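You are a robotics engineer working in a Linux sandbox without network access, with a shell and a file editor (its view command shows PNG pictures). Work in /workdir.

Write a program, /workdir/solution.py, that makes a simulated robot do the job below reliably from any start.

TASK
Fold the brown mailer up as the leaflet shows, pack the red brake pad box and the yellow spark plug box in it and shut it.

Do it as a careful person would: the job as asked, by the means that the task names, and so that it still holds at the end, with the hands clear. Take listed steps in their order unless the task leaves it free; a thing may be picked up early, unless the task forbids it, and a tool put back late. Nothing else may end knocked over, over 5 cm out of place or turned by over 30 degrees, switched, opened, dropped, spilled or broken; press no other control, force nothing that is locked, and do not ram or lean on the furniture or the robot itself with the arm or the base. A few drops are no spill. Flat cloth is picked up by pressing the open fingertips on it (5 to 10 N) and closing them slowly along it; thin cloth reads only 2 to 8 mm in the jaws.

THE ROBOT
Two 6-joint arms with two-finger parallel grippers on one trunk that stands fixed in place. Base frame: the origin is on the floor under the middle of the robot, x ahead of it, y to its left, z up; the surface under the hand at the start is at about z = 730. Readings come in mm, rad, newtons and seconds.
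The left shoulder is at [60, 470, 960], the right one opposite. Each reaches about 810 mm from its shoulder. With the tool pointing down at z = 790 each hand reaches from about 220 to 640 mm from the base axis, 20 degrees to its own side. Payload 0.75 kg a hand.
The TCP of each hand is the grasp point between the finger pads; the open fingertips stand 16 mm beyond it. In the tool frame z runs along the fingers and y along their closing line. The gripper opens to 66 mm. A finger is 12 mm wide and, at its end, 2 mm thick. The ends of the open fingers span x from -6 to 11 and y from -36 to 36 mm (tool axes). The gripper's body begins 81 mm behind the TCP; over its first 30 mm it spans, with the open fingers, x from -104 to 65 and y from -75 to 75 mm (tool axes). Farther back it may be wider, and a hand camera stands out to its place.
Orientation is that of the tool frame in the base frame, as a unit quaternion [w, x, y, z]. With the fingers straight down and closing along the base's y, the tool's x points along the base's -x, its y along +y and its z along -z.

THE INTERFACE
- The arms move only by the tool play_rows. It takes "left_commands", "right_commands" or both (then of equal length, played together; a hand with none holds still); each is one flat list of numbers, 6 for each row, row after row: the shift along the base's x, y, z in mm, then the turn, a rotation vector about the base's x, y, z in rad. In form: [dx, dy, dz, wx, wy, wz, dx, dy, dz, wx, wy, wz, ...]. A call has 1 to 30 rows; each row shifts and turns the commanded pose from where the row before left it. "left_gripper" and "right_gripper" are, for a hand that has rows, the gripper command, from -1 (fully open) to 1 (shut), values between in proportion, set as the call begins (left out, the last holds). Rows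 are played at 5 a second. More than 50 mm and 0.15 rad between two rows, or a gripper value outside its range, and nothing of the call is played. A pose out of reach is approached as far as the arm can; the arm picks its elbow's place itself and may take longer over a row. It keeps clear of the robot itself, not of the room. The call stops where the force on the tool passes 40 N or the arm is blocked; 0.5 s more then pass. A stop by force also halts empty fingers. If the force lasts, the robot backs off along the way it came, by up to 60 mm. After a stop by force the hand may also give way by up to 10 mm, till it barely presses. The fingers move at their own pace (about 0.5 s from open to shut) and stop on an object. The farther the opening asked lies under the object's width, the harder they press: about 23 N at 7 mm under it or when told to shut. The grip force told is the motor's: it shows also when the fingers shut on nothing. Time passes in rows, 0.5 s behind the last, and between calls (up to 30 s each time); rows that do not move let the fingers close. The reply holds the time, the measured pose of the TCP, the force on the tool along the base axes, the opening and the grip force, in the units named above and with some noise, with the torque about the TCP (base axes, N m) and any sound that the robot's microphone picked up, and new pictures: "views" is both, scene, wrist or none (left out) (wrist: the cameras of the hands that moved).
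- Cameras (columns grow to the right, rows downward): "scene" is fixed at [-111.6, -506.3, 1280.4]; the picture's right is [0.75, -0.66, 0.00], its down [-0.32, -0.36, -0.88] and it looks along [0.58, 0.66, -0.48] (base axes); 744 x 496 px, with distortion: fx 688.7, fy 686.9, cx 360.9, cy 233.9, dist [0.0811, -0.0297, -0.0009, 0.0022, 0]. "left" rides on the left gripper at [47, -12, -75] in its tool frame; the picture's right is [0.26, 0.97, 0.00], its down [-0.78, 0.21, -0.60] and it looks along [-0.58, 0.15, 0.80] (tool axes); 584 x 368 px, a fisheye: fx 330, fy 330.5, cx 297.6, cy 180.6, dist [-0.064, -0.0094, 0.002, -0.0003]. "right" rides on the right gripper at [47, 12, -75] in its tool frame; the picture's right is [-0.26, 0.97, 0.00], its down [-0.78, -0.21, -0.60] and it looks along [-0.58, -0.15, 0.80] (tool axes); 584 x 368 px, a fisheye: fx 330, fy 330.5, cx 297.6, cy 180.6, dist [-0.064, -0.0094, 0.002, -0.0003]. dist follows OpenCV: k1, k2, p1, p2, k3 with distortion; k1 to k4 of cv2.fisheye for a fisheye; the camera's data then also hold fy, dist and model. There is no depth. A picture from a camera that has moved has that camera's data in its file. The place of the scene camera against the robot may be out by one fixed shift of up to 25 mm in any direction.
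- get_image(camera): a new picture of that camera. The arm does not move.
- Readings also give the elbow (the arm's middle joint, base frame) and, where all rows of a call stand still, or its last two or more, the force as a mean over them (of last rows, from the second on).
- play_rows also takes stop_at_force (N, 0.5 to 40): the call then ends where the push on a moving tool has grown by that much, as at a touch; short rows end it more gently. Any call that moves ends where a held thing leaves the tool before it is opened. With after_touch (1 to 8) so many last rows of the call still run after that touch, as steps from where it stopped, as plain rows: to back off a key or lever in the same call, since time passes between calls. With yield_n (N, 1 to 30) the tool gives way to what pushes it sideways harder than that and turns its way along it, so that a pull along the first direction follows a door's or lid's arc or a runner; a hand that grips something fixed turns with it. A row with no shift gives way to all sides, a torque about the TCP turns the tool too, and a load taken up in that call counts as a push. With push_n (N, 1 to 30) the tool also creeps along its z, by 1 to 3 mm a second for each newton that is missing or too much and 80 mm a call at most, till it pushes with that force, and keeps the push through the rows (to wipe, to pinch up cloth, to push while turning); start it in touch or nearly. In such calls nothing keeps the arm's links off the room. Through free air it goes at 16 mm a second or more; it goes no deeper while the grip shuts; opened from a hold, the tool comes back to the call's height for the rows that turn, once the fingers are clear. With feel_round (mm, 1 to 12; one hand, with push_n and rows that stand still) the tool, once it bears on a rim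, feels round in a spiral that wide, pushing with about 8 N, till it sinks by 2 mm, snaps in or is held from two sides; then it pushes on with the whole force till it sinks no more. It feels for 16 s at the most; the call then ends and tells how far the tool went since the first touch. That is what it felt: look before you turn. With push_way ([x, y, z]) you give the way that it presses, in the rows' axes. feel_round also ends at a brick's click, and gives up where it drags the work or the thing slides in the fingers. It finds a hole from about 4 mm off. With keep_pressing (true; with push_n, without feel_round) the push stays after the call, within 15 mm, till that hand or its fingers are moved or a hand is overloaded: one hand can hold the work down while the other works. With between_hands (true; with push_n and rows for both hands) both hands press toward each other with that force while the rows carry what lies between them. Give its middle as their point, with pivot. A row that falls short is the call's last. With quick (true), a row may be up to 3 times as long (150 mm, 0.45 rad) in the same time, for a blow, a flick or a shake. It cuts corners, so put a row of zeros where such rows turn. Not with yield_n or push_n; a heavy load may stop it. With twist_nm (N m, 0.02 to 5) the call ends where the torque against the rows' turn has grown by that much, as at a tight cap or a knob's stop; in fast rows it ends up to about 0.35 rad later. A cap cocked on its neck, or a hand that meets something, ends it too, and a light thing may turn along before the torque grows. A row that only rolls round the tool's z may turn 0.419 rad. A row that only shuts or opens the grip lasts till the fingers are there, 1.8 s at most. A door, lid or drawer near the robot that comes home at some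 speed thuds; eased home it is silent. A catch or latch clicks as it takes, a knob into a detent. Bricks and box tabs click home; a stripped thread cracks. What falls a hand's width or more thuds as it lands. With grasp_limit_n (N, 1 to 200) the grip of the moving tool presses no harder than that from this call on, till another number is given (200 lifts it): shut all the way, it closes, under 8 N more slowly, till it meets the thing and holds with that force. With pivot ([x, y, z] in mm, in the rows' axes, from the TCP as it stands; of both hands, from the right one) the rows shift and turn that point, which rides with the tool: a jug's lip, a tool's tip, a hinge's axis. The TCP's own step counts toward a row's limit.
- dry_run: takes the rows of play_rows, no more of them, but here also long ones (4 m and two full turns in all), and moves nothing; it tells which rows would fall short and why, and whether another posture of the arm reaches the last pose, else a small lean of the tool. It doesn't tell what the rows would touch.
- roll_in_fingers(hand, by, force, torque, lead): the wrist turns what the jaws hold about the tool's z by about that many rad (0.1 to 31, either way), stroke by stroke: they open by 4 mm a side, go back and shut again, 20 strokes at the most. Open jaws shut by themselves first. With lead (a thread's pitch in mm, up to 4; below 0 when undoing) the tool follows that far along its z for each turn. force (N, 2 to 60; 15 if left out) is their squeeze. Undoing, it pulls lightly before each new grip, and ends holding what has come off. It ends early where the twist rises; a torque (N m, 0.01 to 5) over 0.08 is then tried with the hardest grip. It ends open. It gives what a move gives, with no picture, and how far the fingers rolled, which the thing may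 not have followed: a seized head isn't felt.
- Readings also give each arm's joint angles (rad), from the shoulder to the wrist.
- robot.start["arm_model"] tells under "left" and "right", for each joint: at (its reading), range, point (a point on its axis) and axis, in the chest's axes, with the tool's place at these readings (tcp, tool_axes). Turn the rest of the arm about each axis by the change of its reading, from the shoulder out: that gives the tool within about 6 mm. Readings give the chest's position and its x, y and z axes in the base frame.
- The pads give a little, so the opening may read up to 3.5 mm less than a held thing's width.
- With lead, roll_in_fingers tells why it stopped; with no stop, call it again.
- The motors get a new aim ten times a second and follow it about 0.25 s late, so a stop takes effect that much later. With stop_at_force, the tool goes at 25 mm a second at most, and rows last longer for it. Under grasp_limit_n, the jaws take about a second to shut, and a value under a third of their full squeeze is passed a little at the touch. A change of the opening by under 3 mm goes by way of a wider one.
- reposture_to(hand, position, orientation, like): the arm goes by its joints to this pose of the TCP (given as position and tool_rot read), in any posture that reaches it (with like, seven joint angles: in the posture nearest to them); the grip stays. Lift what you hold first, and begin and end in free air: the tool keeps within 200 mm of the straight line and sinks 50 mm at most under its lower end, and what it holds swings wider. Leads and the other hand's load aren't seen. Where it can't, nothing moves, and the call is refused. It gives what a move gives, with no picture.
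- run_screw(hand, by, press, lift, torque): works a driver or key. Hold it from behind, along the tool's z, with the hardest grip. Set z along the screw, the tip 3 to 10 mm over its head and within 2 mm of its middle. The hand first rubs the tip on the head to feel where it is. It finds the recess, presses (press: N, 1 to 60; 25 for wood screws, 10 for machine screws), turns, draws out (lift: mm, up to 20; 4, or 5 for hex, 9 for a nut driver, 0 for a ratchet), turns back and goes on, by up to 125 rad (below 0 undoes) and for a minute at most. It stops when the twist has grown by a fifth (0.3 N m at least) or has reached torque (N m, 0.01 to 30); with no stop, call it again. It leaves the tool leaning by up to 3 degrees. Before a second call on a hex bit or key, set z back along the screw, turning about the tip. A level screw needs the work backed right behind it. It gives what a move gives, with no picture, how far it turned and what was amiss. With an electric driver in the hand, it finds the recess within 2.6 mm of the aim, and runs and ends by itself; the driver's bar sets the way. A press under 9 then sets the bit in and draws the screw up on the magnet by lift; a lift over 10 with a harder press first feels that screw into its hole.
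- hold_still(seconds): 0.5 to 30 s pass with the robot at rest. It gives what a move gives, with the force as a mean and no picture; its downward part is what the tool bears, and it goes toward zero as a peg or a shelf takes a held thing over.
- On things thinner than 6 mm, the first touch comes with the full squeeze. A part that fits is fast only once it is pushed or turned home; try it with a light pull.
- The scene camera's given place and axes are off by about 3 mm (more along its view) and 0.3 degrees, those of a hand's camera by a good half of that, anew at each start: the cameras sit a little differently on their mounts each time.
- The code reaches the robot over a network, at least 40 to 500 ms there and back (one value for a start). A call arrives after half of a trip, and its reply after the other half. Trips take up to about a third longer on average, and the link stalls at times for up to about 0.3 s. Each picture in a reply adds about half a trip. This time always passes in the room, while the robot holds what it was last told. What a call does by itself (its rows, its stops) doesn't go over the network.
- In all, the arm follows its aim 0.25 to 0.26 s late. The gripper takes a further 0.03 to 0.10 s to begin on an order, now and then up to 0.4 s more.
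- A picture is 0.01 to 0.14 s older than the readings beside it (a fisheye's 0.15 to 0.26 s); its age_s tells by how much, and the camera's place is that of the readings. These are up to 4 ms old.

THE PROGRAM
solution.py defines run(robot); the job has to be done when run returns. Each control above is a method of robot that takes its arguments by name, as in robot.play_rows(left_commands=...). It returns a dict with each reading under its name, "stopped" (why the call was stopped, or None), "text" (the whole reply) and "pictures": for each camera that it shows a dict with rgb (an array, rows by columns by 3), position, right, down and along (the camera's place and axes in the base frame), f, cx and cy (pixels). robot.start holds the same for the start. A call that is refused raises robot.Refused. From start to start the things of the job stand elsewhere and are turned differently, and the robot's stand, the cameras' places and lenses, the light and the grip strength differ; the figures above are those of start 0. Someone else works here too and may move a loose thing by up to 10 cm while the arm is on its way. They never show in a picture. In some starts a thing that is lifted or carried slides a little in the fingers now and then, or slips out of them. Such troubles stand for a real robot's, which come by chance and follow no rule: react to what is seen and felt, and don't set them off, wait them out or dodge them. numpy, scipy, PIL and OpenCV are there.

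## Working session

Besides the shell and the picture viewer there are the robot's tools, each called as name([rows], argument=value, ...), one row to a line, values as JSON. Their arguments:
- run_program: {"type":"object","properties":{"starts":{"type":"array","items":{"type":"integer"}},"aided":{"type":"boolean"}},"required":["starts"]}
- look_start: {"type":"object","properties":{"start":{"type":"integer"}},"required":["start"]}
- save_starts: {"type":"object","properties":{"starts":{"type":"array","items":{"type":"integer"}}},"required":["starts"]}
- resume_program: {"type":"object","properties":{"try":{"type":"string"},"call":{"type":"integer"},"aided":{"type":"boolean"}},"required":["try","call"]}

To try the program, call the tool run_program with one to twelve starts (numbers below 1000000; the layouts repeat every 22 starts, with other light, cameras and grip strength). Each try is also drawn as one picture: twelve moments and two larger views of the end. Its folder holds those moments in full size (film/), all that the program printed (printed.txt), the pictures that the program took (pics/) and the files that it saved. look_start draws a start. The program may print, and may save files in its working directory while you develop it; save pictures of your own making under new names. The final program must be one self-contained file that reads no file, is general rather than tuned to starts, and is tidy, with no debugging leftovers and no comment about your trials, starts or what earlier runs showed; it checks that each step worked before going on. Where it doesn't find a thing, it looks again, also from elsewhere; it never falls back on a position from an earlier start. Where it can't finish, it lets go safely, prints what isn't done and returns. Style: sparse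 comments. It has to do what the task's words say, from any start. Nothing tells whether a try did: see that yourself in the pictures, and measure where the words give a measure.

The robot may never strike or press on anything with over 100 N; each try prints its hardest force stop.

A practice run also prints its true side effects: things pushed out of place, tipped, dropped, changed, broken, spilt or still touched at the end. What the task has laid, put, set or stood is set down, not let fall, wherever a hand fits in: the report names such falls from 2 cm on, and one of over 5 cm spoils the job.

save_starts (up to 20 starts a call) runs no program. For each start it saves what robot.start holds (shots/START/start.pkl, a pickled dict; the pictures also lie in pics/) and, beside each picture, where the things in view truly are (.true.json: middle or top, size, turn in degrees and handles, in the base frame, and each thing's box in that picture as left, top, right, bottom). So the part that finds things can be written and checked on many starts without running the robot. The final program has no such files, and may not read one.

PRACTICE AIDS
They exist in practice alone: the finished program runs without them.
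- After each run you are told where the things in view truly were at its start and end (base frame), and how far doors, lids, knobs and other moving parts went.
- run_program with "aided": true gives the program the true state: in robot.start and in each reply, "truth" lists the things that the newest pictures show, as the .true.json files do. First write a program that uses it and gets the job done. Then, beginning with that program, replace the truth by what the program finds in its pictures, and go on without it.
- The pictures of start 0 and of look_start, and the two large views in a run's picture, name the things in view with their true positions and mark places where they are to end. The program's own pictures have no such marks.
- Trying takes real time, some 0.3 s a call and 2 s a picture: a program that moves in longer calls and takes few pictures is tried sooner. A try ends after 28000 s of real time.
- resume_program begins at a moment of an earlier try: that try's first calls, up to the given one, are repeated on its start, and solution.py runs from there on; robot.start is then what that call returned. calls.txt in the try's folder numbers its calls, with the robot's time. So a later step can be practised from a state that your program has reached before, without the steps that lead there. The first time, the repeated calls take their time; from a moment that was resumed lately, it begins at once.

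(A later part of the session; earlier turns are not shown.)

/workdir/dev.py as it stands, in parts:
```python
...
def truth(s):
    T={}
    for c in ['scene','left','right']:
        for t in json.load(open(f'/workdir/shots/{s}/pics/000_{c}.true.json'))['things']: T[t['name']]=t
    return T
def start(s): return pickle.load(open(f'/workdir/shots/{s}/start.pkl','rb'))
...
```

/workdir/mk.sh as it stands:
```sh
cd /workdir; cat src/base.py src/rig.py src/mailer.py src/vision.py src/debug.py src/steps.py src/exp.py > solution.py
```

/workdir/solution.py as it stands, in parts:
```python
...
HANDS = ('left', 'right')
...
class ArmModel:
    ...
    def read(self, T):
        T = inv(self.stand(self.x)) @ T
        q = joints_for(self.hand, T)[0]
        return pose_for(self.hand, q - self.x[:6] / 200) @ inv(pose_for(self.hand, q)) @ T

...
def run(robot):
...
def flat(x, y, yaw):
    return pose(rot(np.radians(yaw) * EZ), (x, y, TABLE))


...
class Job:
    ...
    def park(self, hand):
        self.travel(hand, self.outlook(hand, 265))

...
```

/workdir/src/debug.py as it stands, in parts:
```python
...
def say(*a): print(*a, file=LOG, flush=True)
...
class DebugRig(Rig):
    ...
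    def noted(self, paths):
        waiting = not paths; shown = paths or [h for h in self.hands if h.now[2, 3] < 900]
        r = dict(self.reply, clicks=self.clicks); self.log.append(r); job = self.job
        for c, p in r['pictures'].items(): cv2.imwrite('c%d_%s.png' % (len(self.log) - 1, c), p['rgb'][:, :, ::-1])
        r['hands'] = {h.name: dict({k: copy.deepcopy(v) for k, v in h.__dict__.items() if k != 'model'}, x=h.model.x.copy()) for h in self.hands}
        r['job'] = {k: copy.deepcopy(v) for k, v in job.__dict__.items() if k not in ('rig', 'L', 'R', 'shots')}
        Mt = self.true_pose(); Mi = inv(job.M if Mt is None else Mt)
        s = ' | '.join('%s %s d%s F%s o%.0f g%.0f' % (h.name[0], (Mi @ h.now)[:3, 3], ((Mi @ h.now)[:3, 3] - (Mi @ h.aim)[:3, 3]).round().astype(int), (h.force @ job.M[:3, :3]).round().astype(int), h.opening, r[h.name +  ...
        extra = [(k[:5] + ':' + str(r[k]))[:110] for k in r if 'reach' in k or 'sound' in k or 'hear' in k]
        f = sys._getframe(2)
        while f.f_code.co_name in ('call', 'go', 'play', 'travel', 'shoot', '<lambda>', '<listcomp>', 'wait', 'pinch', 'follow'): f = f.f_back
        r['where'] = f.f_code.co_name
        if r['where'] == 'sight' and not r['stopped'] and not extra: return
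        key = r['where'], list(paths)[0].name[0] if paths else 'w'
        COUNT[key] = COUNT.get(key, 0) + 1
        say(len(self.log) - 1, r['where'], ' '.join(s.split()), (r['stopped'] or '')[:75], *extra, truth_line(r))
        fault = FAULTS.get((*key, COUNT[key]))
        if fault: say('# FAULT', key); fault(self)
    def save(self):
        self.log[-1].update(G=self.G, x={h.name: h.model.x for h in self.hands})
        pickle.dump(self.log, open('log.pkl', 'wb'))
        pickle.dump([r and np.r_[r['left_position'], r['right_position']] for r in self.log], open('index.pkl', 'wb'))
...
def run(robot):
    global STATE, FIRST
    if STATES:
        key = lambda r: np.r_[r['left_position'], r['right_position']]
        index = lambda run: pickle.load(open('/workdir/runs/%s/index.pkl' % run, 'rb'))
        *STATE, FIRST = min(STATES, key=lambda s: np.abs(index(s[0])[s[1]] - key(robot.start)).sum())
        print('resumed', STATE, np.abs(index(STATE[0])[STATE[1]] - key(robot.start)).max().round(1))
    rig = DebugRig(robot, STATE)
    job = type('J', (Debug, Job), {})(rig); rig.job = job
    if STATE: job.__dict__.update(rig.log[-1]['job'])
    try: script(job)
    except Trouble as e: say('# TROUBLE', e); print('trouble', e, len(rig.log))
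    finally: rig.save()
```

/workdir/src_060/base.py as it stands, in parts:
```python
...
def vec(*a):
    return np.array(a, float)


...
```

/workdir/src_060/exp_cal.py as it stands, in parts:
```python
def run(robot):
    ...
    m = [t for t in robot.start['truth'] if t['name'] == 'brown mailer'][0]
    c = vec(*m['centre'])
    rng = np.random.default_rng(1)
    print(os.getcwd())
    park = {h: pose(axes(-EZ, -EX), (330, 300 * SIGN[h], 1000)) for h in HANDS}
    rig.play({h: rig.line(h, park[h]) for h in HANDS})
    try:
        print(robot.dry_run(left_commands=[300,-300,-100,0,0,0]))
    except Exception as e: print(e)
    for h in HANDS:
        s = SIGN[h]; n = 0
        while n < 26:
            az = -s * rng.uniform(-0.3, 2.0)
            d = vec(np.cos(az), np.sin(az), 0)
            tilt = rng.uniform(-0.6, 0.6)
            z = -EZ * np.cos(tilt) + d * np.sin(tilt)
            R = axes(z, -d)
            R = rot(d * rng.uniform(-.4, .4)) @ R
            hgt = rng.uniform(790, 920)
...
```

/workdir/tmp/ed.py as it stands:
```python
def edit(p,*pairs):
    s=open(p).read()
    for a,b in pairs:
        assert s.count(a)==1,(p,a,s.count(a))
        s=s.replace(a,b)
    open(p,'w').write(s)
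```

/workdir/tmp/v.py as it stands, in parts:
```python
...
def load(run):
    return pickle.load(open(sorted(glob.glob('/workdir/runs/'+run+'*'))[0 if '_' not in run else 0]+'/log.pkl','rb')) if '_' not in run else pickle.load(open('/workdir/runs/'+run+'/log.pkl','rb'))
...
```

```bash
cd /workdir && sed -n 331,640p src/steps.py; cat tmp/off.py
```

```text
        self.pinch(hand, T)

    def raise_flap(self, hand, holder, goal):
        """The holder tips the box so that a finger gets under the side flap and stands it up."""
        s = hand.sign

        def under(a, tilt, rho=102):
            c, n = np.cos(np.radians(a)), np.sin(np.radians(a))
            return across(s, SIDE_V + rho * c + 3 * n, CARD / 2 + rho * n - 3 * c, tilt, camera=-1)

        def tilted(a):
            R, p = rot(np.radians(a) * s * EX), vec(0, -s * 95, 0)
            return self.M @ pose(R, p - R @ p + a / 3 * EZ)

        def both(frames, poses, **options):
            return self.rig.play({holder: [M @ holder.grasp for M in frames], hand: [M @ T for M, T in zip(frames, poses)]}, **options)
        self.rig.go(holder, *[tilted(a) @ holder.grasp for a in np.linspace(2, 13, 6)])
        first = tilted(13) @ under(-18, 58, 112)
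        self.travel(hand, moved(first, self.M[:3, :3] @ (0, s * 45, 80)), moved(first, self.M[:3, :3] @ (0, s * 35, 10)), opening=0)
        self.rig.go(hand, first, step=12, free=True)
        t = np.linspace(0, 1, 9)[1:]
        both([tilted(13 - 13 * x) for x in t], [under(-18 + 48 * x, 58 - 13 * x, 112 - 10 * x) for x in t])
        self.bear(holder)
        self.rig.go(hand, *[self.M @ under(a, 45) for a in np.linspace(36, 90, 10)], free=True)
        self.angles[hand.name + ' outer'] = 90
        if goal is not self.M:
            self.bear(holder, 0)
            frames, self.M = line(self.M, goal, 12, 0.05), goal
            both(frames, [under(90, 45)] * len(frames))
            self.bear(holder)

    def roll_in(self, hand, hook):
        """One fingertip rolls the inner wall down while the other finger keeps the outer wall upright."""
        s, side, go = hand.sign, hand.name, self.rig.go
        at = lambda *a: self.M @ across(s, *a)

        def over(bend, opening, outer=90, off=0):
            (c, n), (w, z) = heading(bend + outer - 90)[:2], 59.5 * heading(outer)[:2]
            return at(91 + w - 36 * n + (5 + off) * c, 1.5 + z + 36 * c + (4 + off) * n, 20, opening)
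        if hook:
            first = over(hook[0], 56, hook[1], 14)
            self.travel(hand, backed(first, 50), first, opening=56)
            go(hand, *[over(bend, 56, outer) for bend, outer in np.linspace(hook, (100, 90), 10)], step=6)
        else:
            self.rig.play({hand: swing(hand, hand.aim, over(0, 0))}, free=[hand])
            go(hand, over(10, 28), grip=grip_for(28), step=8)
            go(hand, over(20, 56), grip=grip_for(56), step=8)
            go(hand, *[over(bend, 56) for bend in np.linspace(30, 100, 8)])
        self.angles.update({side + ' outer': 90, side + ' top': 90, side + ' inner': 90})
        for stage in ((60, 55, 20, 40), (69, 52, 20, 29), (75, 48, 20, 22), (67, 38, 10, 28), (61, 26, 4, 31), (65, 17, 0, 26), (68, 12, 0, 23)):
            go(hand, at(*stage), step=4, grip=grip_for(stage[3]), still=1)
        go(hand, at(83, 15, 0, 9), grip=1, still=5)
        for again in (True, False):
            go(hand, hand.aim, grip=1, grasp_limit_n=8, still=4)
            go(hand, hand.pressing(at(85, 3, 0, 9), -16 * EZ), step=2, still=1)
            go(hand, hand.now, step=8, still=1)
            if self.latched(side) or not again:
                break
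            go(hand, hand.aim, at(84, 18, 0, 9), grip=grip_for(13), step=4)
        go(hand, hand.aim, grip=grip_for(26), grasp_limit_n=200, still=3)
        go(hand, backed(hand.aim, 70), free=True)

    def seat(self, hand):
        """Presses the top of a side wall with the back of a finger, so that the tab clicks home."""
        T = self.M @ across(hand.sign, 76, 60, 50)
        self.travel(hand, moved(T, 22 * EZ), opening=0)
        self.rig.go(hand, T, hand.pressing(T, -14 * EZ), step=3, still=2)
        self.rig.go(hand, T, moved(T, 30 * EZ), step=10, free=True)

    def roll_first(self, hand, holder, hook):
        """The holder keeps the wings out of the rising flap's way, and the back wall upright while the flap is rolled in."""
        self.hold_back(holder)
        if not hook:
            self.set_back(holder, 82, -2)
            self.raise_flap(hand, holder, flat(380, 30, 0))
        self.set_back(holder, 88.5, -4, 9)
        self.roll_in(hand, hook)
        self.seat(hand)
        self.set_back(holder, 89, -14, 2)

    def roll_second(self, hand, holder, hook):
        self.hold_side(holder)
        if hook:
            self.bear(holder)
        else:
            self.raise_flap(hand, holder, self.M)
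        self.roll_in(hand, hook)
        self.seat(hand)

    def close_side(self, hand, holder):
        """Goes on from how the side flap is found: flat, half rolled into a hook, or rolled in but not latched."""
        outer, top, inner = (self.angles[hand.name + part] for part in (' outer', ' top', ' inner'))
        self.clicks_before.setdefault(hand.name, self.rig.clicks)
        self.park(hand)
        if outer > 80:
            return self.seat(hand)
        roll = self.roll_first if hand is self.R else self.roll_second
        roll(hand, holder, (top + inner, outer) if outer > 30 and top + inner > 45 else None)
        self.let_go(holder)

    def latched(self, side):
        return self.rig.clicks > self.clicks_before[side]

    def approach(self, colour):
        """Finds a box and brings the right hand over it; gives the pose that grips its long sides, and its width."""
        R, sizes = self.R, BOXES[colour][0]
        for x, y, side in SEARCH:
            shot = self.shoot(R, vantage(R, vec(x, y, TABLE), EZ, heading(side), 160))
            found = find_box(shot, colour, sizes)
            for _ in range(3):
                if not found:
                    break
                place, size = found
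                obstacles = np.vstack([self.obstacles(R), neighbours(shot, place, size)])
                ways = [(place @ pose(rot(np.radians(turn + skew) * EZ) @ rot(np.radians(a) * EX) @ GRASP[:3, :3], GRASP[:3, 3]), abs(a) + 1.5 * abs(skew))
                        for turn in (0, 180) for a in range(-12, 13, 4) for skew in range(-15, 16, 5)]
                T = min(ways, key=lambda way: crowding(R, [way[0], moved(way[0], 85 * EZ)], obstacles) / 10 + way[1])[0]
                found = find_box(self.shoot(R, moved(T, 80 * EZ), moved(T, 55 * EZ)), colour, sizes)
                if found and found[1] == size and np.linalg.norm((found[0] - place)[:3, 3]) < 8 and abs(found[0][:3, 0] @ place[:3, 0]) > 0.99:
                    return moved(T, (found[0] - place)[:3, 3]), size[1]
        raise Trouble('the %s box is not found' % colour)

    def pack(self, colour):
        """Takes a small box by its long sides and sets it down on the mailer's floor."""
        R, go, (_, spot, roll) = self.R, self.rig.go, BOXES[colour]
        self.park(self.L)
        T, width = self.approach(colour)
        goal = self.M @ pose(rot(np.radians(spot[2]) * EZ) @ rot(np.radians(roll) * EX), (*spot[:2], CARD + width / 2 * np.sin(np.radians(roll)))) @ GRASP
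        near = lambda *d: moved(goal, self.M[:3, :3] @ d)
        go(R, moved(T, 40 * EZ), grip=grip_for(width + 16), still=1)
        go(R, T, step=10, free=True)
        go(R, T, grip=1, grasp_limit_n=18, still=7)
        if not width - 5 < R.opening < width + 11:
            raise Trouble('the %s box is not in the jaws' % colour)
        try:
            go(R, moved(T, 85 * EZ), step=20)
            self.travel(R, near(-22, 6, 95))
            go(R, near(0, 6, 30), near(0, 6, 6), step=10, free=True)
        except Trouble:
            if R.holding:
                self.put_back(T)
            raise
        go(R, goal, step=3)
        go(R, goal, grip=grip_for(R.opening + 7), grasp_limit_n=200, still=3)
        go(R, near(0, 0, 30), near(-22, 6, 95), step=12, free=True)

    def put_back(self, T):
        R = self.R
        self.rig.relax()
        self.rig.go(R, moved(R.aim, max(0, TABLE + 105 - R.aim[2, 3]) * EZ), step=15)
        self.travel(R, moved(T, 85 * EZ))
        self.rig.go(R, T, step=8)

    def contains(self, colour):
        return max(np.sum(shot.paint[colour] & shot.cover(self.M, [OPENING]).view(bool)) for shot in self.shots) > 300

    def fold_wing(self, hand):
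        """One finger pushes the wing round; then the jaws squeeze it toward the lid."""
        s, wing, go = hand.sign, hand.name + ' wing', self.rig.go

        def at(a, opening, rho=37, off=4):
            tip = on_panel(wing, (154, s * (WING_V + rho), -off), {**self.angles, wing: a}) - np.interp(a, (0, 30, 80, 120), (0, 14, 10, 0)) * EX
            return self.M @ finger(tip, lean(np.interp(a, (0, 30, 90), (10, -8, 0)), s * 58), EX, opening, -s)
        first = at(0, 44, 37, 20)
        self.travel(hand, moved(backed(first, 70), -70 * EX), backed(first, 70), opening=44)
        go(hand, first, step=15, free=True)
        for a in (15, 30, 45, 60, 75, 90, 105, 120):
            go(hand, at(a, 44, 39), step=6)
        for a, opening in ((132, 34), (144, 26), (152, 18)):
            go(hand, at(a, opening), grip=grip_for(opening), still=2)
        self.rig.wait(12)
        self.angles[wing] = 90
        go(hand, at(120, 44), at(100, 44), at(80, 44), backed(at(70, 44), 70), grip=grip_for(44), free=True)

    def fold_tuck(self, hand):
        s, go = hand.sign, self.rig.go
        grasp = tool((TUCK_U + 30, s * 66, CARD / 2), heading(s * 80), EX)

        def at(a):
            self.angles['tuck'] = a
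            return self.M @ panel_poses(self.angles)['tuck'] @ grasp
        T = at(self.angles['tuck'])
        self.travel(hand, backed(T, 70), opening=44)
        self.pinch(hand, T)
        go(hand, *[at(a) for a in np.linspace(8, 130, 18)])
        self.rig.wait(10)
        go(hand, *[at(a) for a in np.linspace(122, 76, 7)])
        go(hand, hand.aim, grip=grip_for(22), still=3)
        go(hand, backed(hand.aim, 80), free=True)

    def fold_flaps(self, hand, holder):
        """Folds this hand's wing of the lid, and the tuck if it is still straight."""
        self.steady(hand, holder)
        if self.angles['tuck'] < 60:
            self.fold_tuck(hand)
        if self.angles[hand.name + ' wing'] < 75:
            self.fold_wing(hand)
        self.let_go(holder)

    def steady(self, hand, holder):
        self.park(hand)
        self.hold_side(holder, True)
        self.bear(holder)

    def on_lid(self, hand, lid, below, slant, opening, side):
        """One fingertip on the outside of the lid, below the tuck's crease; the other finger lies in front."""
        self.angles['lid'] = lid
        tip = on_panel('lid', (TUCK_U - below, hand.sign * 30, -1), self.angles)
        ahead = rot(np.radians(slant + 90 - lid - self.angles['back']) * EY)
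        return self.M @ finger(tip, ahead @ lean(0, hand.sign * side), ahead @ -EX, opening, -hand.sign)

    def crease_lid(self, hand, holder):
        """Leads the lid forward by its tuck; once the wings are in, the push is downward and needs no holder."""
        s, go = hand.sign, self.rig.go
        grasp = tool((TUCK_U + 30, s * 66, CARD / 2), heading(s * 95), EX)

        def at(lid, force=0, off=0):
            self.angles['lid'] = lid
            P = panel_poses(self.angles)
            return self.at(hand, P['tuck'] @ moved(grasp, -off * EZ), force * P['lid'][:3, 2])
        self.steady(hand, holder)
        T = at(self.angles['lid'], off=3)
        self.travel(hand, backed(T, 70), opening=24)
        self.pinch(hand, T)
        self.angles['back'] = 90
        for a in (10, 20):
            go(hand, at(a, 1), step=4)
        self.let_go(holder)
        for a in (28, 36, 45, 54, 60):
            go(hand, at(a, 0.7), step=4)
        self.rig.wait(10)
        go(hand, at(50), at(38), step=5)
        go(hand, at(38, off=3), grip=grip_for(18), still=3)
        go(hand, backed(hand.aim, 70), free=True)

    def shut(self, hand):
        """One fingertip brings the lid down while the other steers the tuck in behind the front wall."""
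        go = self.rig.go

        def astride(lid, tuck, rho=36):
            self.angles['tuck'] = tuck
            t = np.radians(tuck)
            ahead, up = rho * np.sin(t) + 2.5 * (1 - np.cos(t)), 36 + rho * np.cos(t) + 2.5 * np.sin(t)
            opening = np.hypot(ahead, up)
            return self.on_lid(hand, lid, 36, np.degrees(np.arctan2(up, ahead)), opening, np.interp(lid, (20, 60), (32, 12))), opening
        lid, tuck = self.angles['lid'], self.angles['tuck']
        self.park(self.R)
        T, opening = astride(lid, tuck - 6)
        self.travel(hand, backed(T, 55), opening=min(66, opening))
        go(hand, T, step=10, free=True)
        for lower, *way in TUCKING:
            T, opening = astride(max(lid, lower), *way)
            go(hand, T, grip=grip_for(opening), step=4, still=1)
        go(hand, *[self.on_lid(hand, lid, 36, slant, 50, 12) for lid, slant in ((71, 60), (76, 80), (84, 98), (90, 108))], grip=grip_for(50), step=4)
        T = hand.aim
        if hand.now[2, 3] > T[2, 3] + 6.5:
            raise Trouble('the tuck has not gone in')
        go(hand, hand.pressing(T, -7 * EZ), step=3, still=3)
        self.rig.wait(15)
        go(hand, T, moved(T, 14 * EZ), step=2)
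        go(hand, moved(T, 60 * EZ), step=10, free=True)

    def square_up(self):
        """With the lid held down, pushes the front wall upright against the tuck."""
        L, at = self.L, lambda u: tool((u, 20, 48), lean(-18, 22), EY)
        T = self.M @ at(-68)
        self.travel(L, backed(T, 90), opening=0)
        self.press(self.R, tool((0, -35, 62), lean(0, -38), -EY), 9, 50)
        self.rig.go(L, T, step=8, free=True)
        self.rig.go(L, self.at(L, at(-55), 3 * EX), step=3)
        self.rig.wait(15)
        self.rig.go(L, T, backed(T, 60), step=8, free=True)
        self.unpress(self.R)

    def plan(self):
        """The leaflet's steps, each with the least crease angles that show it done."""
        L, R = self.L, self.R
        steps = [Step('survey', self.survey, {})]
        steps += [Step(wall + ' wall', partial(self.stand_wall, wall), {wall: 65}) for wall in ('back', 'front')]
        steps += [Step(hand.name + ' ears', partial(self.fold_ears, hand, holder), {'%s %s ear' % (hand.name, wall): 65 for wall in WALLS},
                       lambda hand=hand: not self.open_ears(hand)) for hand, holder in ((L, R), (R, L))]
        steps += [Step(hand.name + ' side wall', partial(self.close_side, hand, holder), {hand.name + ' outer': 80, hand.name + ' top': 50, hand.name + ' inner': 50},
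                       partial(self.latched, hand.name)) for hand, holder in ((R, L), (L, R))]
        steps += [Step(colour + ' box', partial(self.pack, colour), {}, partial(self.contains, colour)) for colour in BOXES]
        steps += [Step(hand.name + ' wing and tuck', partial(self.fold_flaps, hand, holder), {hand.name + ' wing': 75, 'tuck': 60}) for hand, holder in ((R, L), (L, R))]
        return steps + [Step('lid crease', partial(self.crease_lid, L, R), {'lid': 22}),
                        Step('shutting the lid', partial(self.shut, L), {'lid': 82, 'tuck': 78}),
                        Step('squaring the front', self.square_up, {'lid': 82, 'front': 84})]

    def attempt(self, name, action):
        try:
            action()
            return True
        except Trouble as trouble:
            print('%s: %s' % (name, trouble))
            self.withdraw()

    def achieve(self, step):
        """Works at a step until a fresh look shows it done; never goes on without having seen the mailer."""
        for _ in range(4):
            self.attempt(step.name, step.action)
            if self.edge is None:
                continue
            if not any(self.attempt(step.name, partial(self.look, list(step.least))) for _ in range(2)):
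                break
            if all(self.angles[name] > a for name, a in step.least.items()) and step.check():
                return True
        return False
# offline run of script(): ideal tracking, reports reach / limits / keep-out / hand-hand trouble
import sys,os; os.chdir('/workdir/tmp')
exec(open('/workdir/tmp/chk.py').read())
exec(open('/workdir/solution.py').read().replace('class Hand:','class Hand:',1))
from dev import start
OFFLINE=True
PANELCHECK=[a for a in sys.argv[2:]]; VERB='v' in PANELCHECK
class Off(Rig):
    def play(self,paths,grips=None,free=(),still=0,views='none',**o):
        self.reply['pictures']=dict(left=0,right=0)
        for h,g in (grips or {}).items(): h.grip=g
        f=sys._getframe(1)
        while f.f_code.co_name in('go','travel','shoot','pinch','follow'): f=f.f_back
        name=f.f_code.co_name+':%d<'%f.f_lineno+f.f_back.f_code.co_name; worst=self.W.setdefault(name if VERB else name.split(':')[0]+'<%d'%f.f_back.f_lineno,{})
        def note(k,v,lim):
            if v<lim and v<worst.get(k,1e9): worst[k]=v
        if 'grasp_limit_n' in o: self.held=o['grasp_limit_n']==18
        n=max(len(p) for p in paths.values()); self.t+=(n+still)*.2+.8
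        for i in range(n):
            for h,p in paths.items():
                h.aim=p[min(i,len(p)-1)]; h.holding=True; h.reading=h.goal=h.aim@inv(TIP); h.opening=max(33*(1-h.grip),getattr(self.job,'width',2) if o.get('grasp_limit_n')==18 or getattr(self,'held',0) else 2)
                q,sp=joints_for(h.name,h.reading); ('q' in PANELCHECK and i==len(p)-1) and print(name,h.name[0],np.degrees(q).round()); note(h.name[0]+' reach',sp,10)
                lim=np.minimum(q-LIMITS[:,0],LIMITS[:,1]-q); note(h.name[0]+' limit%d'%(lim.argmin()+1),lim.min()*57,6); note(h.name[0]+' wrist',q[4]*57,15)
                for k,v in parts(h.name,h.opening).items():
                    W=apply(h.aim,cloud(h.name,h.opening)[k][0]); note(h.name[0]+' base '+k,np.maximum(W[:,0]-179,W[:,2]-838).min(),8)
                    if k[0]!='f': note(h.name[0]+' table '+k,np.maximum(W[:,2]-730,W[:,1]-self.job.edge).min(),15)
            if (i%3==0 or i==n-1) and np.linalg.norm(self.left.aim[:3,3]-self.right.aim[:3,3])<330:
                Tl,Tr=self.left.aim,self.right.aim
                for k,c in cloud('left',self.left.opening).items():
                    for k2,c2 in cloud('right',self.right.opening).items():
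                        note('hands %s/%s'%(k,k2),max(sdist(apply(inv(Tr)@Tl,c[0]),c2),sdist(apply(inv(Tl)@Tr,c2[0]),c)),20)
            if (i%2==0 or i==n-1) and not name.startswith(('drag','carry','stand_wall','straighten')):
                PP=panel_poses(self.job.angles)
                for h in paths:
                    if getattr(self.job,'load',None) is not None:
                        bx=boxpts((-43,43),(-23,23),(0,22)); c=(bx,ConvexHull(bx).equations)
                        for pn in PANELS: note('load/%s'%(pn.replace(' ','_')),sdist(apply(inv(h.aim@self.job.load)@self.job.M@PP[pn],PC[pn]),c)-1.5,8)
                    for k,c in cloud(h.name,h.opening).items():
                        if k[0]=='f' and 'f' not in PANELCHECK and not name.split('<')[0].startswith(('pack','park')): continue
                        for pn in PANELS: note('%s %s/%s'%(h.name[0],k,pn.replace(' ','_')),sdist(apply(inv(h.aim)@self.job.M@PP[pn],PC[pn]),c)-1.5,5 if k[0]!='f' else -1)
        for h,p in paths.items():
            if h.name=='right':
                for G in p[::2]+p[-1:]:
                    if G[2,3]<860:
                        for tn,(T,t) in THINGS.items():
                            if name.startswith('pack') and tn.startswith(('red brake','yellow spark')) and np.linalg.norm(T[:2,3]-G[:2,3])<45 or np.linalg.norm(T[:2,3]-G[:2,3])>250: continue
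                            if tn.startswith(('red brake','yellow spark')) and self.job.angles['tuck']>5: continue
                            a,b,c=t['size']; bx=boxpts((-b/2,b/2),(-a/2,a/2),(0,c)); hull=(bx,ConvexHull(bx).equations)
                            for k,cl in cloud(h.name,h.opening).items(): note('thing %s/%s'%(k[0],tn[:6]),sdist(apply(inv(T)@G,cl[0]),hull),8)
        if 'raise_flap' in name or 'carry' in name or 'fold_ear' in name:
            rim=apply(self.job.M@panel_poses(self.job.angles)['right inner'],PC['right inner'])
            for tn,(T,t) in THINGS.items():
                a,b,c=t['size']; bx=boxpts((-b/2,b/2),(-a/2,a/2),(0,c)); note('flap/'+tn[:6],sdist(apply(inv(T),rim),(bx,ConvexHull(bx).equations)),15)
        return True
def find_box(shot,c,sizes):
    job.width=sizes[0][1]; return job.true_item(c+(' brake' if c=='red' else ' spark')),sizes[0]
neighbours=lambda *a: np.zeros((0,3))
Off.wait=lambda s,t: None
class Shot:
    def __init__(s,*a): pass
EDGE={5:240,6:245,14:245,19:245,12:188}
Hand.pressing=lambda s,G,f: G
class Fake:
    def __init__(s,k): s.start=start(k)
    def hold_still(s,seconds): pass
ALL={}
for LAYOUT in (range(22) if sys.argv[1]=='all' else map(int,sys.argv[1].split(','))):
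    rig=Off(Fake(LAYOUT)); rig.t=0; rig.W={}; rig.G=np.eye(4); rig.reply=dict(rig.reply)
    job=type('J',(Debug,Job),{})(rig); job.M=layout(LAYOUT); rig.job=job; job.edge=EDGE.get(LAYOUT,290)
    THINGS={n+str(i):(flat(*t['centre'][:2],t['yaw']+90),t) for i,(n,t) in enumerate(truth(LAYOUT).items()) if not n.startswith('brown') and 'centre' in t and 'size' in t and t['centre'][2]>700}
    if STATE and 'r' in PANELCHECK:
        r=pickle.load(open('/workdir/runs/%s/log.pkl'%STATE[0],'rb'))[STATE[1]]; job.__dict__.update(r['job'])
        for h in rig.hands: h.__dict__.update({k:v for k,v in r['hands'][h.name].items() if k!='x'})
    else:
        for h in rig.hands: h.aim=job.outlook(h,265)
    script(job)
    for n,w in rig.W.items():
        for k,v in w.items(): ALL.setdefault(n,{}).setdefault(k,[]).append((v,LAYOUT))
for n,w in ALL.items():
    if w: print(n,' '.join('[%s %d @%d x%d]'%(k,*min(v),len(v)) for k,v in w.items()))
print('time %d'%rig.t)
```

```bash
cd /workdir && cat tmp/ed.py && python3 - <<'E'
import sys; sys.path.insert(0,'tmp')
from ed import edit
edit('src/debug.py',("(h.force @ job.M[:3, :3])","(vec(*r[h.name + '_contact_force']) @ job.M[:3, :3])"),
("    finally: rig.save()","    except Exception as e:\n        import traceback; say(traceback.format_exc()); print('CRASH', repr(e)[:100], len(rig.log))\n    finally: rig.save()"))
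E
sh mk.sh; cat tmp/chk.py | head -40; cat dev.py | head -30; ls runs | tail -30; python3 - <<'E'
import pickle,glob
f=sorted(glob.glob('/workdir/runs/060*/log.pkl'))[0]
L=pickle.load(open(f,'rb'))
print(f,len(L)); r=L[60]
for k,v in r.items():
    if k not in('hands','job','truth','pictures'): print(k,str(v)[:200])
print(set(k for r in L for k in r))
print(set(str(r['stopped']) for f in glob.glob('/workdir/runs/060*/log.pkl') for r in pickle.load(open(f,'rb'))[1:]))
E
```

```text
def edit(p,*pairs):
    s=open(p).read()
    for a,b in pairs:
        assert s.count(a)==1,(p,a,s.count(a))
        s=s.replace(a,b)
    open(p,'w').write(s)
import sys; sys.path.insert(0,'/workdir')
for f in ('base','rig','mailer'): exec(open('/workdir/src/%s.py'%f).read())
from dev import truth
from scipy.spatial import cKDTree, ConvexHull
np.set_printoptions(precision=0,suppress=True,linewidth=200)
def boxpts(x,y,z): return np.array([(a,b,c) for a in x for b in y for c in z],float)
def parts(hand,o):
    s=SIGN[hand]; P={}
    for k in(1,-1):
        P['f%+d'%k]=np.vstack([boxpts((-2,7),(k*o/2,k*(o/2+2)),(16,)),boxpts((-23,21),(k*(o/2+2),k*(o/2+23)),(-35,)),boxpts((-29,25),(k*(o/2+3),k*(o/2+23)),(-50,-75))])
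    P['rail']=boxpts((-38,28),(-75,75),(-75,-105)); P['eye']=boxpts((28,65),(-12*s-17,-12*s+17),(-72,-100))
    P['d405']=boxpts((-120,-60),(-23,23),(-95,-140)); P['mount']=boxpts((-60,-30),(-23,23),(-105,-140)); P['motor']=boxpts((-32,32),(-36,36),(-105,-235))
    return {k:v-vec(2.5,0,16) for k,v in P.items()}
_c={}
def cloud(hand,o):
    key=(hand,round(o))
    if key not in _c:
        out={}; rng=np.random.default_rng(0)
        for k,v in parts(hand,round(o)).items():
            h=ConvexHull(v); pts=[v]
            for t in h.simplices:
                a,b,c=v[t]; n=int(max(np.linalg.norm(b-a),np.linalg.norm(c-a),np.linalg.norm(c-b))/5)+1
                pts+= [np.array([a+(b-a)*i/n+(c-a)*j/n for i in range(n+1) for j in range(n+1-i)])]
            out[k]=(np.unique(np.vstack(pts).round(0),axis=0),h.equations)
        _c[key]=out
    return _c[key]
def panel_cloud(name):
    poly=np.array(PANELS[name][3],np.float32); lo,hi=poly.min(0),poly.max(0)
    g=[(u,v,1.5) for u in np.arange(lo[0],hi[0]+.1,3) for v in np.arange(lo[1],hi[1]+.1,3) if cv2.pointPolygonTest(poly,(float(u),float(v)),False)>=0]
    for a,b in zip(poly,np.roll(poly,1,0)): g+=[(*(a+(b-a)*t),1.5) for t in np.linspace(0,1,int(np.linalg.norm(b-a)/3)+2)]
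    return np.array(g)
PC={n:panel_cloud(n) for n in PANELS}
def sdist(P,cl):
    pts,eq=cl; d=(P@eq[:,:3].T+eq[:,3]).max(1); return d.min()
def check(M,angles,hands,near=8,tag=''):
    """hands: {name:(T world, opening)}"""
    out=[]; PP=panel_poses(angles)
    for h,(T,o) in hands.items():
        q,spare=joints_for(h,T@inv(TIP)); cl=cloud(h,o); s='%s reach%d'%(h[0],spare)
        lim=np.minimum(q-LIMITS[:,0],LIMITS[:,1]-q)
import numpy as np, cv2, json, pickle, glob, os
from scipy.spatial.transform import Rotation as Rot
def loadpic(path):
    c=json.load(open(path+'.json')); c['rgb']=cv2.imread(path+'.png')[:,:,::-1].copy(); return c
def camRt(c):
    R=np.array([c['right'],c['down'],c['along']],float).T
    u,_,vt=np.linalg.svd(R); return u@vt,np.array(c['position'],float)
def projc(c,Q):
    Q=np.asarray(Q,float); d=c['dist']
    if c['model']=='fisheye':
        r=np.hypot(Q[...,0],Q[...,1])+1e-9; th=np.arctan2(r,Q[...,2]); t2=th*th
        s=th*(1+t2*(d[0]+t2*(d[1]+t2*(d[2]+t2*d[3]))))/r
        x,y=Q[...,0]*s,Q[...,1]*s
    else:
        a,b=Q[...,0]/Q[...,2],Q[...,1]/Q[...,2]; r2=a*a+b*b
        k=1+r2*(d[0]+r2*(d[1]+r2*d[4]))
        x=a*k+2*d[2]*a*b+d[3]*(r2+2*a*a); y=b*k+d[2]*(r2+2*b*b)+2*d[3]*a*b
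    return np.stack([c['f']*x+c['cx'],c['fy']*y+c['cy']],-1)
def proj(c,P,Rt=None):
    R,t=Rt or camRt(c); return projc(c,(np.asarray(P,float)-t)@R)
def truth(s):
    T={}
    for c in ['scene','left','right']:
        for t in json.load(open(f'/workdir/shots/{s}/pics/000_{c}.true.json'))['things']: T[t['name']]=t
    return T
def start(s): return pickle.load(open(f'/workdir/shots/{s}/start.pkl','rb'))
def ortho(c,ctr,yaw,z,ur=(-130,280),vr=(-240,240),s=3,Rt=None):
    u=np.arange(ur[1],ur[0],-1/s); v=np.arange(vr[1],vr[0],-1/s)
    V,U=np.meshgrid(v,u); a=np.radians(yaw+90)
    P=np.stack([ctr[0]+U*np.cos(a)-V*np.sin(a),ctr[1]+U*np.sin(a)+V*np.cos(a),np.full_like(U,z)],-1)
057_start1
057_start10
057_start17
057_start2
058_start1
059_start17
060_start110
060_start113
060_start114
060_start115
060_start117
060_start118
060_start119
060_start121
060_start122
060_start124
060_start129
060_start130
061_start133
061_start134
061_start138
061_start139
061_start142
061_start144
061_start145
061_start147
061_start148
061_start149
061_start150
061_start153
/workdir/runs/060_start110/log.pkl 333
stopped None
text time_s: 204.4
left_position: [356.4, 320.1, 762.2]
left_tool_rot: [0.538, 0.799, -0.253, 0.095]
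left_contact_force: [-0.7, -0.5, 1.4]
left_mean force: [-1.87, -0.55, 1.05]
left_wrist_torque: [-0.25, -
time_s 204.4
left_position [356.4, 320.1, 762.2]
left_tool_rot [0.538, 0.799, -0.253, 0.095]
left_contact_force [-0.7, -0.5, 1.4]
left_mean force [-1.87, -0.55, 1.05]
left_wrist_torque [-0.25, -0.33, -0.09]
left_opening 2.1
left_gripper_force 33.1
left_joint angles [-0.098, 0.768, 0.0, 2.136, 1.25, 1.22, 1.333]
left_elbow [310.0, 494.0, 1134.0]
right_position [368.0, -25.3, 945.1]
right_tool_rot [0.042, -0.693, 0.718, 0.057]
right_contact_force [-1.2, -2.8, -0.1]
right_mean force [-2.44, -3.39, -0.08]
right_wrist_torque [0.08, -0.07, -0.03]
right_opening 66.0
right_gripper_force 0.0
right_joint angles [0.929, 0.614, 0.0, 1.049, 0.099, 1.377, -0.621]
right_elbow [193.0, -291.9, 1170.9]
chest position [-0.1, -0.1, 960.1]
chest axes [[1.0, 0.0, 0.0001], [0.0, 1.0, 0.0001], [-0.0001, -0.0001, 1.0]]
clicks 0
where stand_wall
{'chest axes', 'right_joint angles', 'stopped in row 3 (left hand)', 'left_position', 'left_joint angles', 'pictures', 'right_opening', 'arm_model', "right joints allow a turn about the tool's z of", "left joints allow a turn about the tool's z of", 'left_tool_rot', 'right_elbow', 'hands', 'left_opening', 'stopped', 'left_elbow', 'right_wrist_torque', 'x', 'right_position', 'truth', 'where', 'right_mean force', 'heard', 'left_contact_force', 'clicks', 'right_tool_rot', 'right_gripper_force', 'left_wrist_torque', 'time_s', 'job', 'text', 'G', 'left_mean force', 'left_gripper_force', 'chest position', 'right_contact_force'}
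{'stopped in row 2 (left hand): the held thing left the tool; the commanded pose is now the measured one', 'stopped in row 3 (left hand): the held thing left the tool; the commanded pose is now the measured one', 'stopped in row 1 (right hand): the held thing left the tool; the commanded pose is now the measured one', 'stopped in row 17 (left hand): the held thing left the tool; the commanded pose is now the measured one', 'stopped in row 3 (right hand): the held thing left the tool; the commanded pose is now the measured one', 'stopped in row 2 (right hand): the held thing left the tool; the commanded pose is now the measured one', 'None', 'stopped in row 2 (right hand): the force on the tool passed its limit at 40 N (the readings are from after the stop); the commanded pose is now the measured one', 'stopped in row 1 (left hand): the held thing left the tool; the commanded pose is now the measured one', 'stopped in row 4 (right hand): the force on the tool passed its limit at 40 N (the readings are from after the stop); the commanded pose is now the measured one'}
```

```bash
cd /workdir && cat > tmp/smoke.py <<'E'
# real Rig / achieve code on an ideal fake robot; random stops exercise the recovery code
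import sys,os,random; os.makedirs('/tmp/smoke/start%s'%sys.argv[1],exist_ok=True); os.chdir('/tmp/smoke/start%s'%sys.argv[1]); sys.path.insert(0,'/workdir')
exec(open('/workdir/solution.py').read())
from dev import start, truth
K=int(sys.argv[1])%22; P=float(sys.argv[2]) if len(sys.argv)>2 else 0; random.seed(int(sys.argv[1]))
TR=truth(K); m=TR['brown mailer']
class Fake:
    class Refused(Exception): pass
    def __init__(s):
        s.start=start(K); s.start['pictures']={}; s.r=dict(s.start,stopped=None); s.n=0; s.limit=200
    def play_rows(s,views='none',grasp_limit_n=None,**a):
        s.n+=1; r=s.r=dict(s.r,stopped=None,heard=None); s.limit=grasp_limit_n or s.limit
        for h in JOB.rig.hands:
            rows=a.get(h.name+'_commands')
            if rows is None: continue
            rows=np.reshape(rows,(-1,6)); assert 1<=len(rows)<=30 and np.linalg.norm(rows[:,:3],axis=1).max()<=50 and np.linalg.norm(rows[:,3:],axis=1).max()<=.15
            g=a[h.name+'_gripper']; assert -1<=g<=1,g
            T=h.goal; x,y,z,w=Rot.from_matrix(T[:3,:3]).as_quat()
            r[h.name+'_position'],r[h.name+'_tool_rot']=list(T[:3,3]),[w,x,y,z]
            r[h.name+'_opening']=max(33*(1-g),JOB.width if s.limit==18 else 2); r[h.name+'_gripper_force']=20*(g==1)
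            if s.limit==8: r['heard']='a click'
        if random.random()<P: r['stopped']=random.choice(['stopped in row 1 (left hand): the held thing left the tool','stopped in row 2: force'])
        if random.random()<P/4: raise s.Refused('no')
        r['pictures']={h:dict(rgb=np.zeros((4,4,3),np.uint8)) for h in HANDS} if views!='none' else {}
        return r
    def hold_still(s,seconds): s.r=dict(s.r,stopped=None,heard=None,pictures={}); return s.r
class Shot:
    def __init__(s,*a): pass
def find_box(shot,c,sizes):
    JOB.width=sizes[0][1]; t=[t for n,t in TR.items() if n.startswith(c+(' brake' if c=='red' else ' spark'))][0]; return flat(*t['centre'][:2],t['yaw']+90),sizes[0]
neighbours=lambda *a: np.zeros((0,3))
def survey(self): self.M=flat(*m['centre'][:2],m['yaw']+90); self.edge={5:240,6:245,14:245,19:245,12:188}.get(K,290); self.park(self.L); self.park(self.R)
def track(shots,M,guesses,doubt,span):
    A=dict(guesses[0])
    if random.random()<P*3: return .3,M,A
    if A['lid']>80: A['front']=90
    return .9,M,A
Job.survey=survey; Job.contains=lambda s,c: True
init=Job.__init__
def keep(self,rig): global JOB; init(self,rig); JOB=self
Job.__init__=keep
f=Fake(); run(f); print('calls',f.n)
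E
for s in 133 138 147 149 150 144; do (python3 tmp/smoke.py $s > tmp/smoke$s.txt 2>&1 &) ; done; for s in 1 2; do (python3 tmp/smoke.py $s 0.02 > tmp/smoke$s.txt 2>&1 &) ; done; sleep 100; nproc; tail -n 20 tmp/smoke*.txt | cut -c1-160
```

```text
2
==> tmp/smoke1.txt <==
back wall: stopped in row 2: force
back wall: stopped in row 2: force
left ears: the right hand has slid down the wall
left ears: the right hand has slid down the wall
left ears: the right hand has slid down the wall
left ears: stopped in row 2: force
trouble left ears not done 104
calls 101

==> tmp/smoke133.txt <==
left ears: the right hand has slid down the wall
left ears: the right hand has slid down the wall
left ears: the right hand has slid down the wall
left ears: the right hand has slid down the wall
trouble left ears not done 91
calls 88

==> tmp/smoke138.txt <==
left ears: the right hand has slid down the wall
left ears: the right hand has slid down the wall
left ears: the right hand has slid down the wall
left ears: the right hand has slid down the wall
trouble left ears not done 80
calls 77

==> tmp/smoke144.txt <==
left ears: the right hand has slid down the wall
left ears: the right hand has slid down the wall
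left ears: the right hand has slid down the wall
left ears: the right hand has slid down the wall
trouble left ears not done 80
calls 77

==> tmp/smoke147.txt <==
left ears: the right hand has slid down the wall
left ears: the right hand has slid down the wall
left ears: the right hand has slid down the wall
left ears: the right hand has slid down the wall
trouble left ears not done 91
calls 88

==> tmp/smoke149.txt <==
left ears: the right hand has slid down the wall
left ears: the right hand has slid down the wall
left ears: the right hand has slid down the wall
left ears: the right hand has slid down the wall
trouble left ears not done 91
calls 88

==> tmp/smoke150.txt <==
back wall: injected
left ears: the right hand has slid down the wall
left ears: the right hand has slid down the wall
left ears: the right hand has slid down the wall
left ears: the right hand has slid down the wall
trouble left ears not done 102
calls 99

==> tmp/smoke2.txt <==
left ears: the right hand has slid down the wall
left ears: the right hand has slid down the wall
left ears: the right hand has slid down the wall
left ears: the right hand has slid down the wall
trouble left ears not done 81
calls 78
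```

```bash
cd /workdir && sed -i 's/^f=Fake(); run/Hand.pressing=lambda s,G,f: G\nf=Fake(); run/' tmp/smoke.py && cat tmp/bear.py && python3 tmp/bear.py 060 | tail -20 | cut -c1-200; (for s in 133 138 147 149; do python3 tmp/smoke.py $s > tmp/smoke$s.txt 2>&1; done) & (for s in 150 144; do python3 tmp/smoke.py $s > tmp/smoke$s.txt 2>&1; done; for s in 1 2; do python3 tmp/smoke.py $s 0.02 > tmp/smoke$s.txt 2>&1 ; done); wait; tail -n 20 tmp/smoke*.txt | cut -c1-160
```

```text
exec(open('/workdir/tmp/v.py').read())
for run in sorted(glob.glob('/workdir/runs/%s_*'%sys.argv[1])):
    log=load(os.path.basename(run)); out=[]
    for i,r in enumerate(log):
        if i and r['where'] in('bear','set_back'):
            for n in HANDS:
                g=r['hands'][n].get('grasp')
                if g is not None and not np.allclose(r['hands'][n]['aim'],log[i-1]['hands'][n]['aim']):
                    h=Hand(n,r); h.model.x=log[-1]['x'][n]; out.append('%s%.0f'%(n[0],h.now[2,3]-730-g[2,3]))
    print(run[-3:],' '.join(out))
110 r1 r5 l-1 l1 l-1 l-2 l7 l-1 l-1 l-1 r-2 r-1 r-2 r-1 l1 l2 r-0 r3 r1 r2
113 r-0 r4 l-2 l1 l-2 l-2 l5 l-2 l-2 l-3 r0 r1 r0 r1 l1 l4 r-1 r3 r0 r1
114 r1 r3 l-0 l1 l-1 l-2 l6 l-2 l-2 l-3 r-0 r1 r-0 r0 l1 l3 r-1 r2 r-0 r2
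115 r-2 r2 l-0 l2 l-1 l-2 l6 l-2 l-2 l-3 r-1 r3 r-1 r1 l-3 l-1 r0 r3 r-3 r-0
117 r0 r5 l0 l4 l-1 l-1 l5 l-1 l-1 l-2 l-1 l-1 l7 l-1 l-1 l-0 l-0 l7 l-1 l-0
118 r2 r6 l1 l3 l-2 l-2 l6 l-2 l-2 l-2 r-0 r0 r-0 r0 l1 l3 r2 r2 r0 r2
119 r1 r5 l-1 l0 l-2 l-2 l8 l-2 l-2 l-3 r-1 r2 r-1 r1 l1 l3 r-0 r2 r-0 r1
121 r-0 r-11 l-2 l0 l-2 l-3 l7 l-3 l-3 l-3 r1 r2 r1 r1 r-1 r-1 r-2 r1 r-1 r-0 r-1 r-1
122 
124 r0 r4 l-0 l1 l0 l0 l7 l0 l0 l-0 r-1 r0 r-0 r0 l-1 l1 r-0 r3 r-0 r2
129 r0 r5 l-1 l1 l-0 l-1 l6 l0 l0 l0 r-0 r1 r-0 r0 l-1 l1 r1 r4 r-2 r-1
130 r1 r5 l-1 l2 l1 l-0 l6 l0 l1 l0 r0 r1 r1 r2 l-1 l1 r0 r5 r1 r1
==> tmp/smoke1.txt <==
back wall: stopped in row 2: force
back wall: stopped in row 2: force
right ears: stopped in row 2: force
right side wall: stopped in row 2: force
trouble right side wall not done 162
calls 155

==> tmp/smoke133.txt <==
right side wall: injected
trouble right side wall not done 144
calls 137

==> tmp/smoke138.txt <==
right side wall: injected
trouble right side wall not done 130
calls 123

==> tmp/smoke144.txt <==
calls 290

==> tmp/smoke147.txt <==
red box: injected drop
calls 299

==> tmp/smoke149.txt <==
right wing and tuck: injected
calls 318

==> tmp/smoke150.txt <==
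back wall: injected
lid crease: injected
calls 329

==> tmp/smoke2.txt <==
left side wall: stopped in row 2: force
calls 296
```

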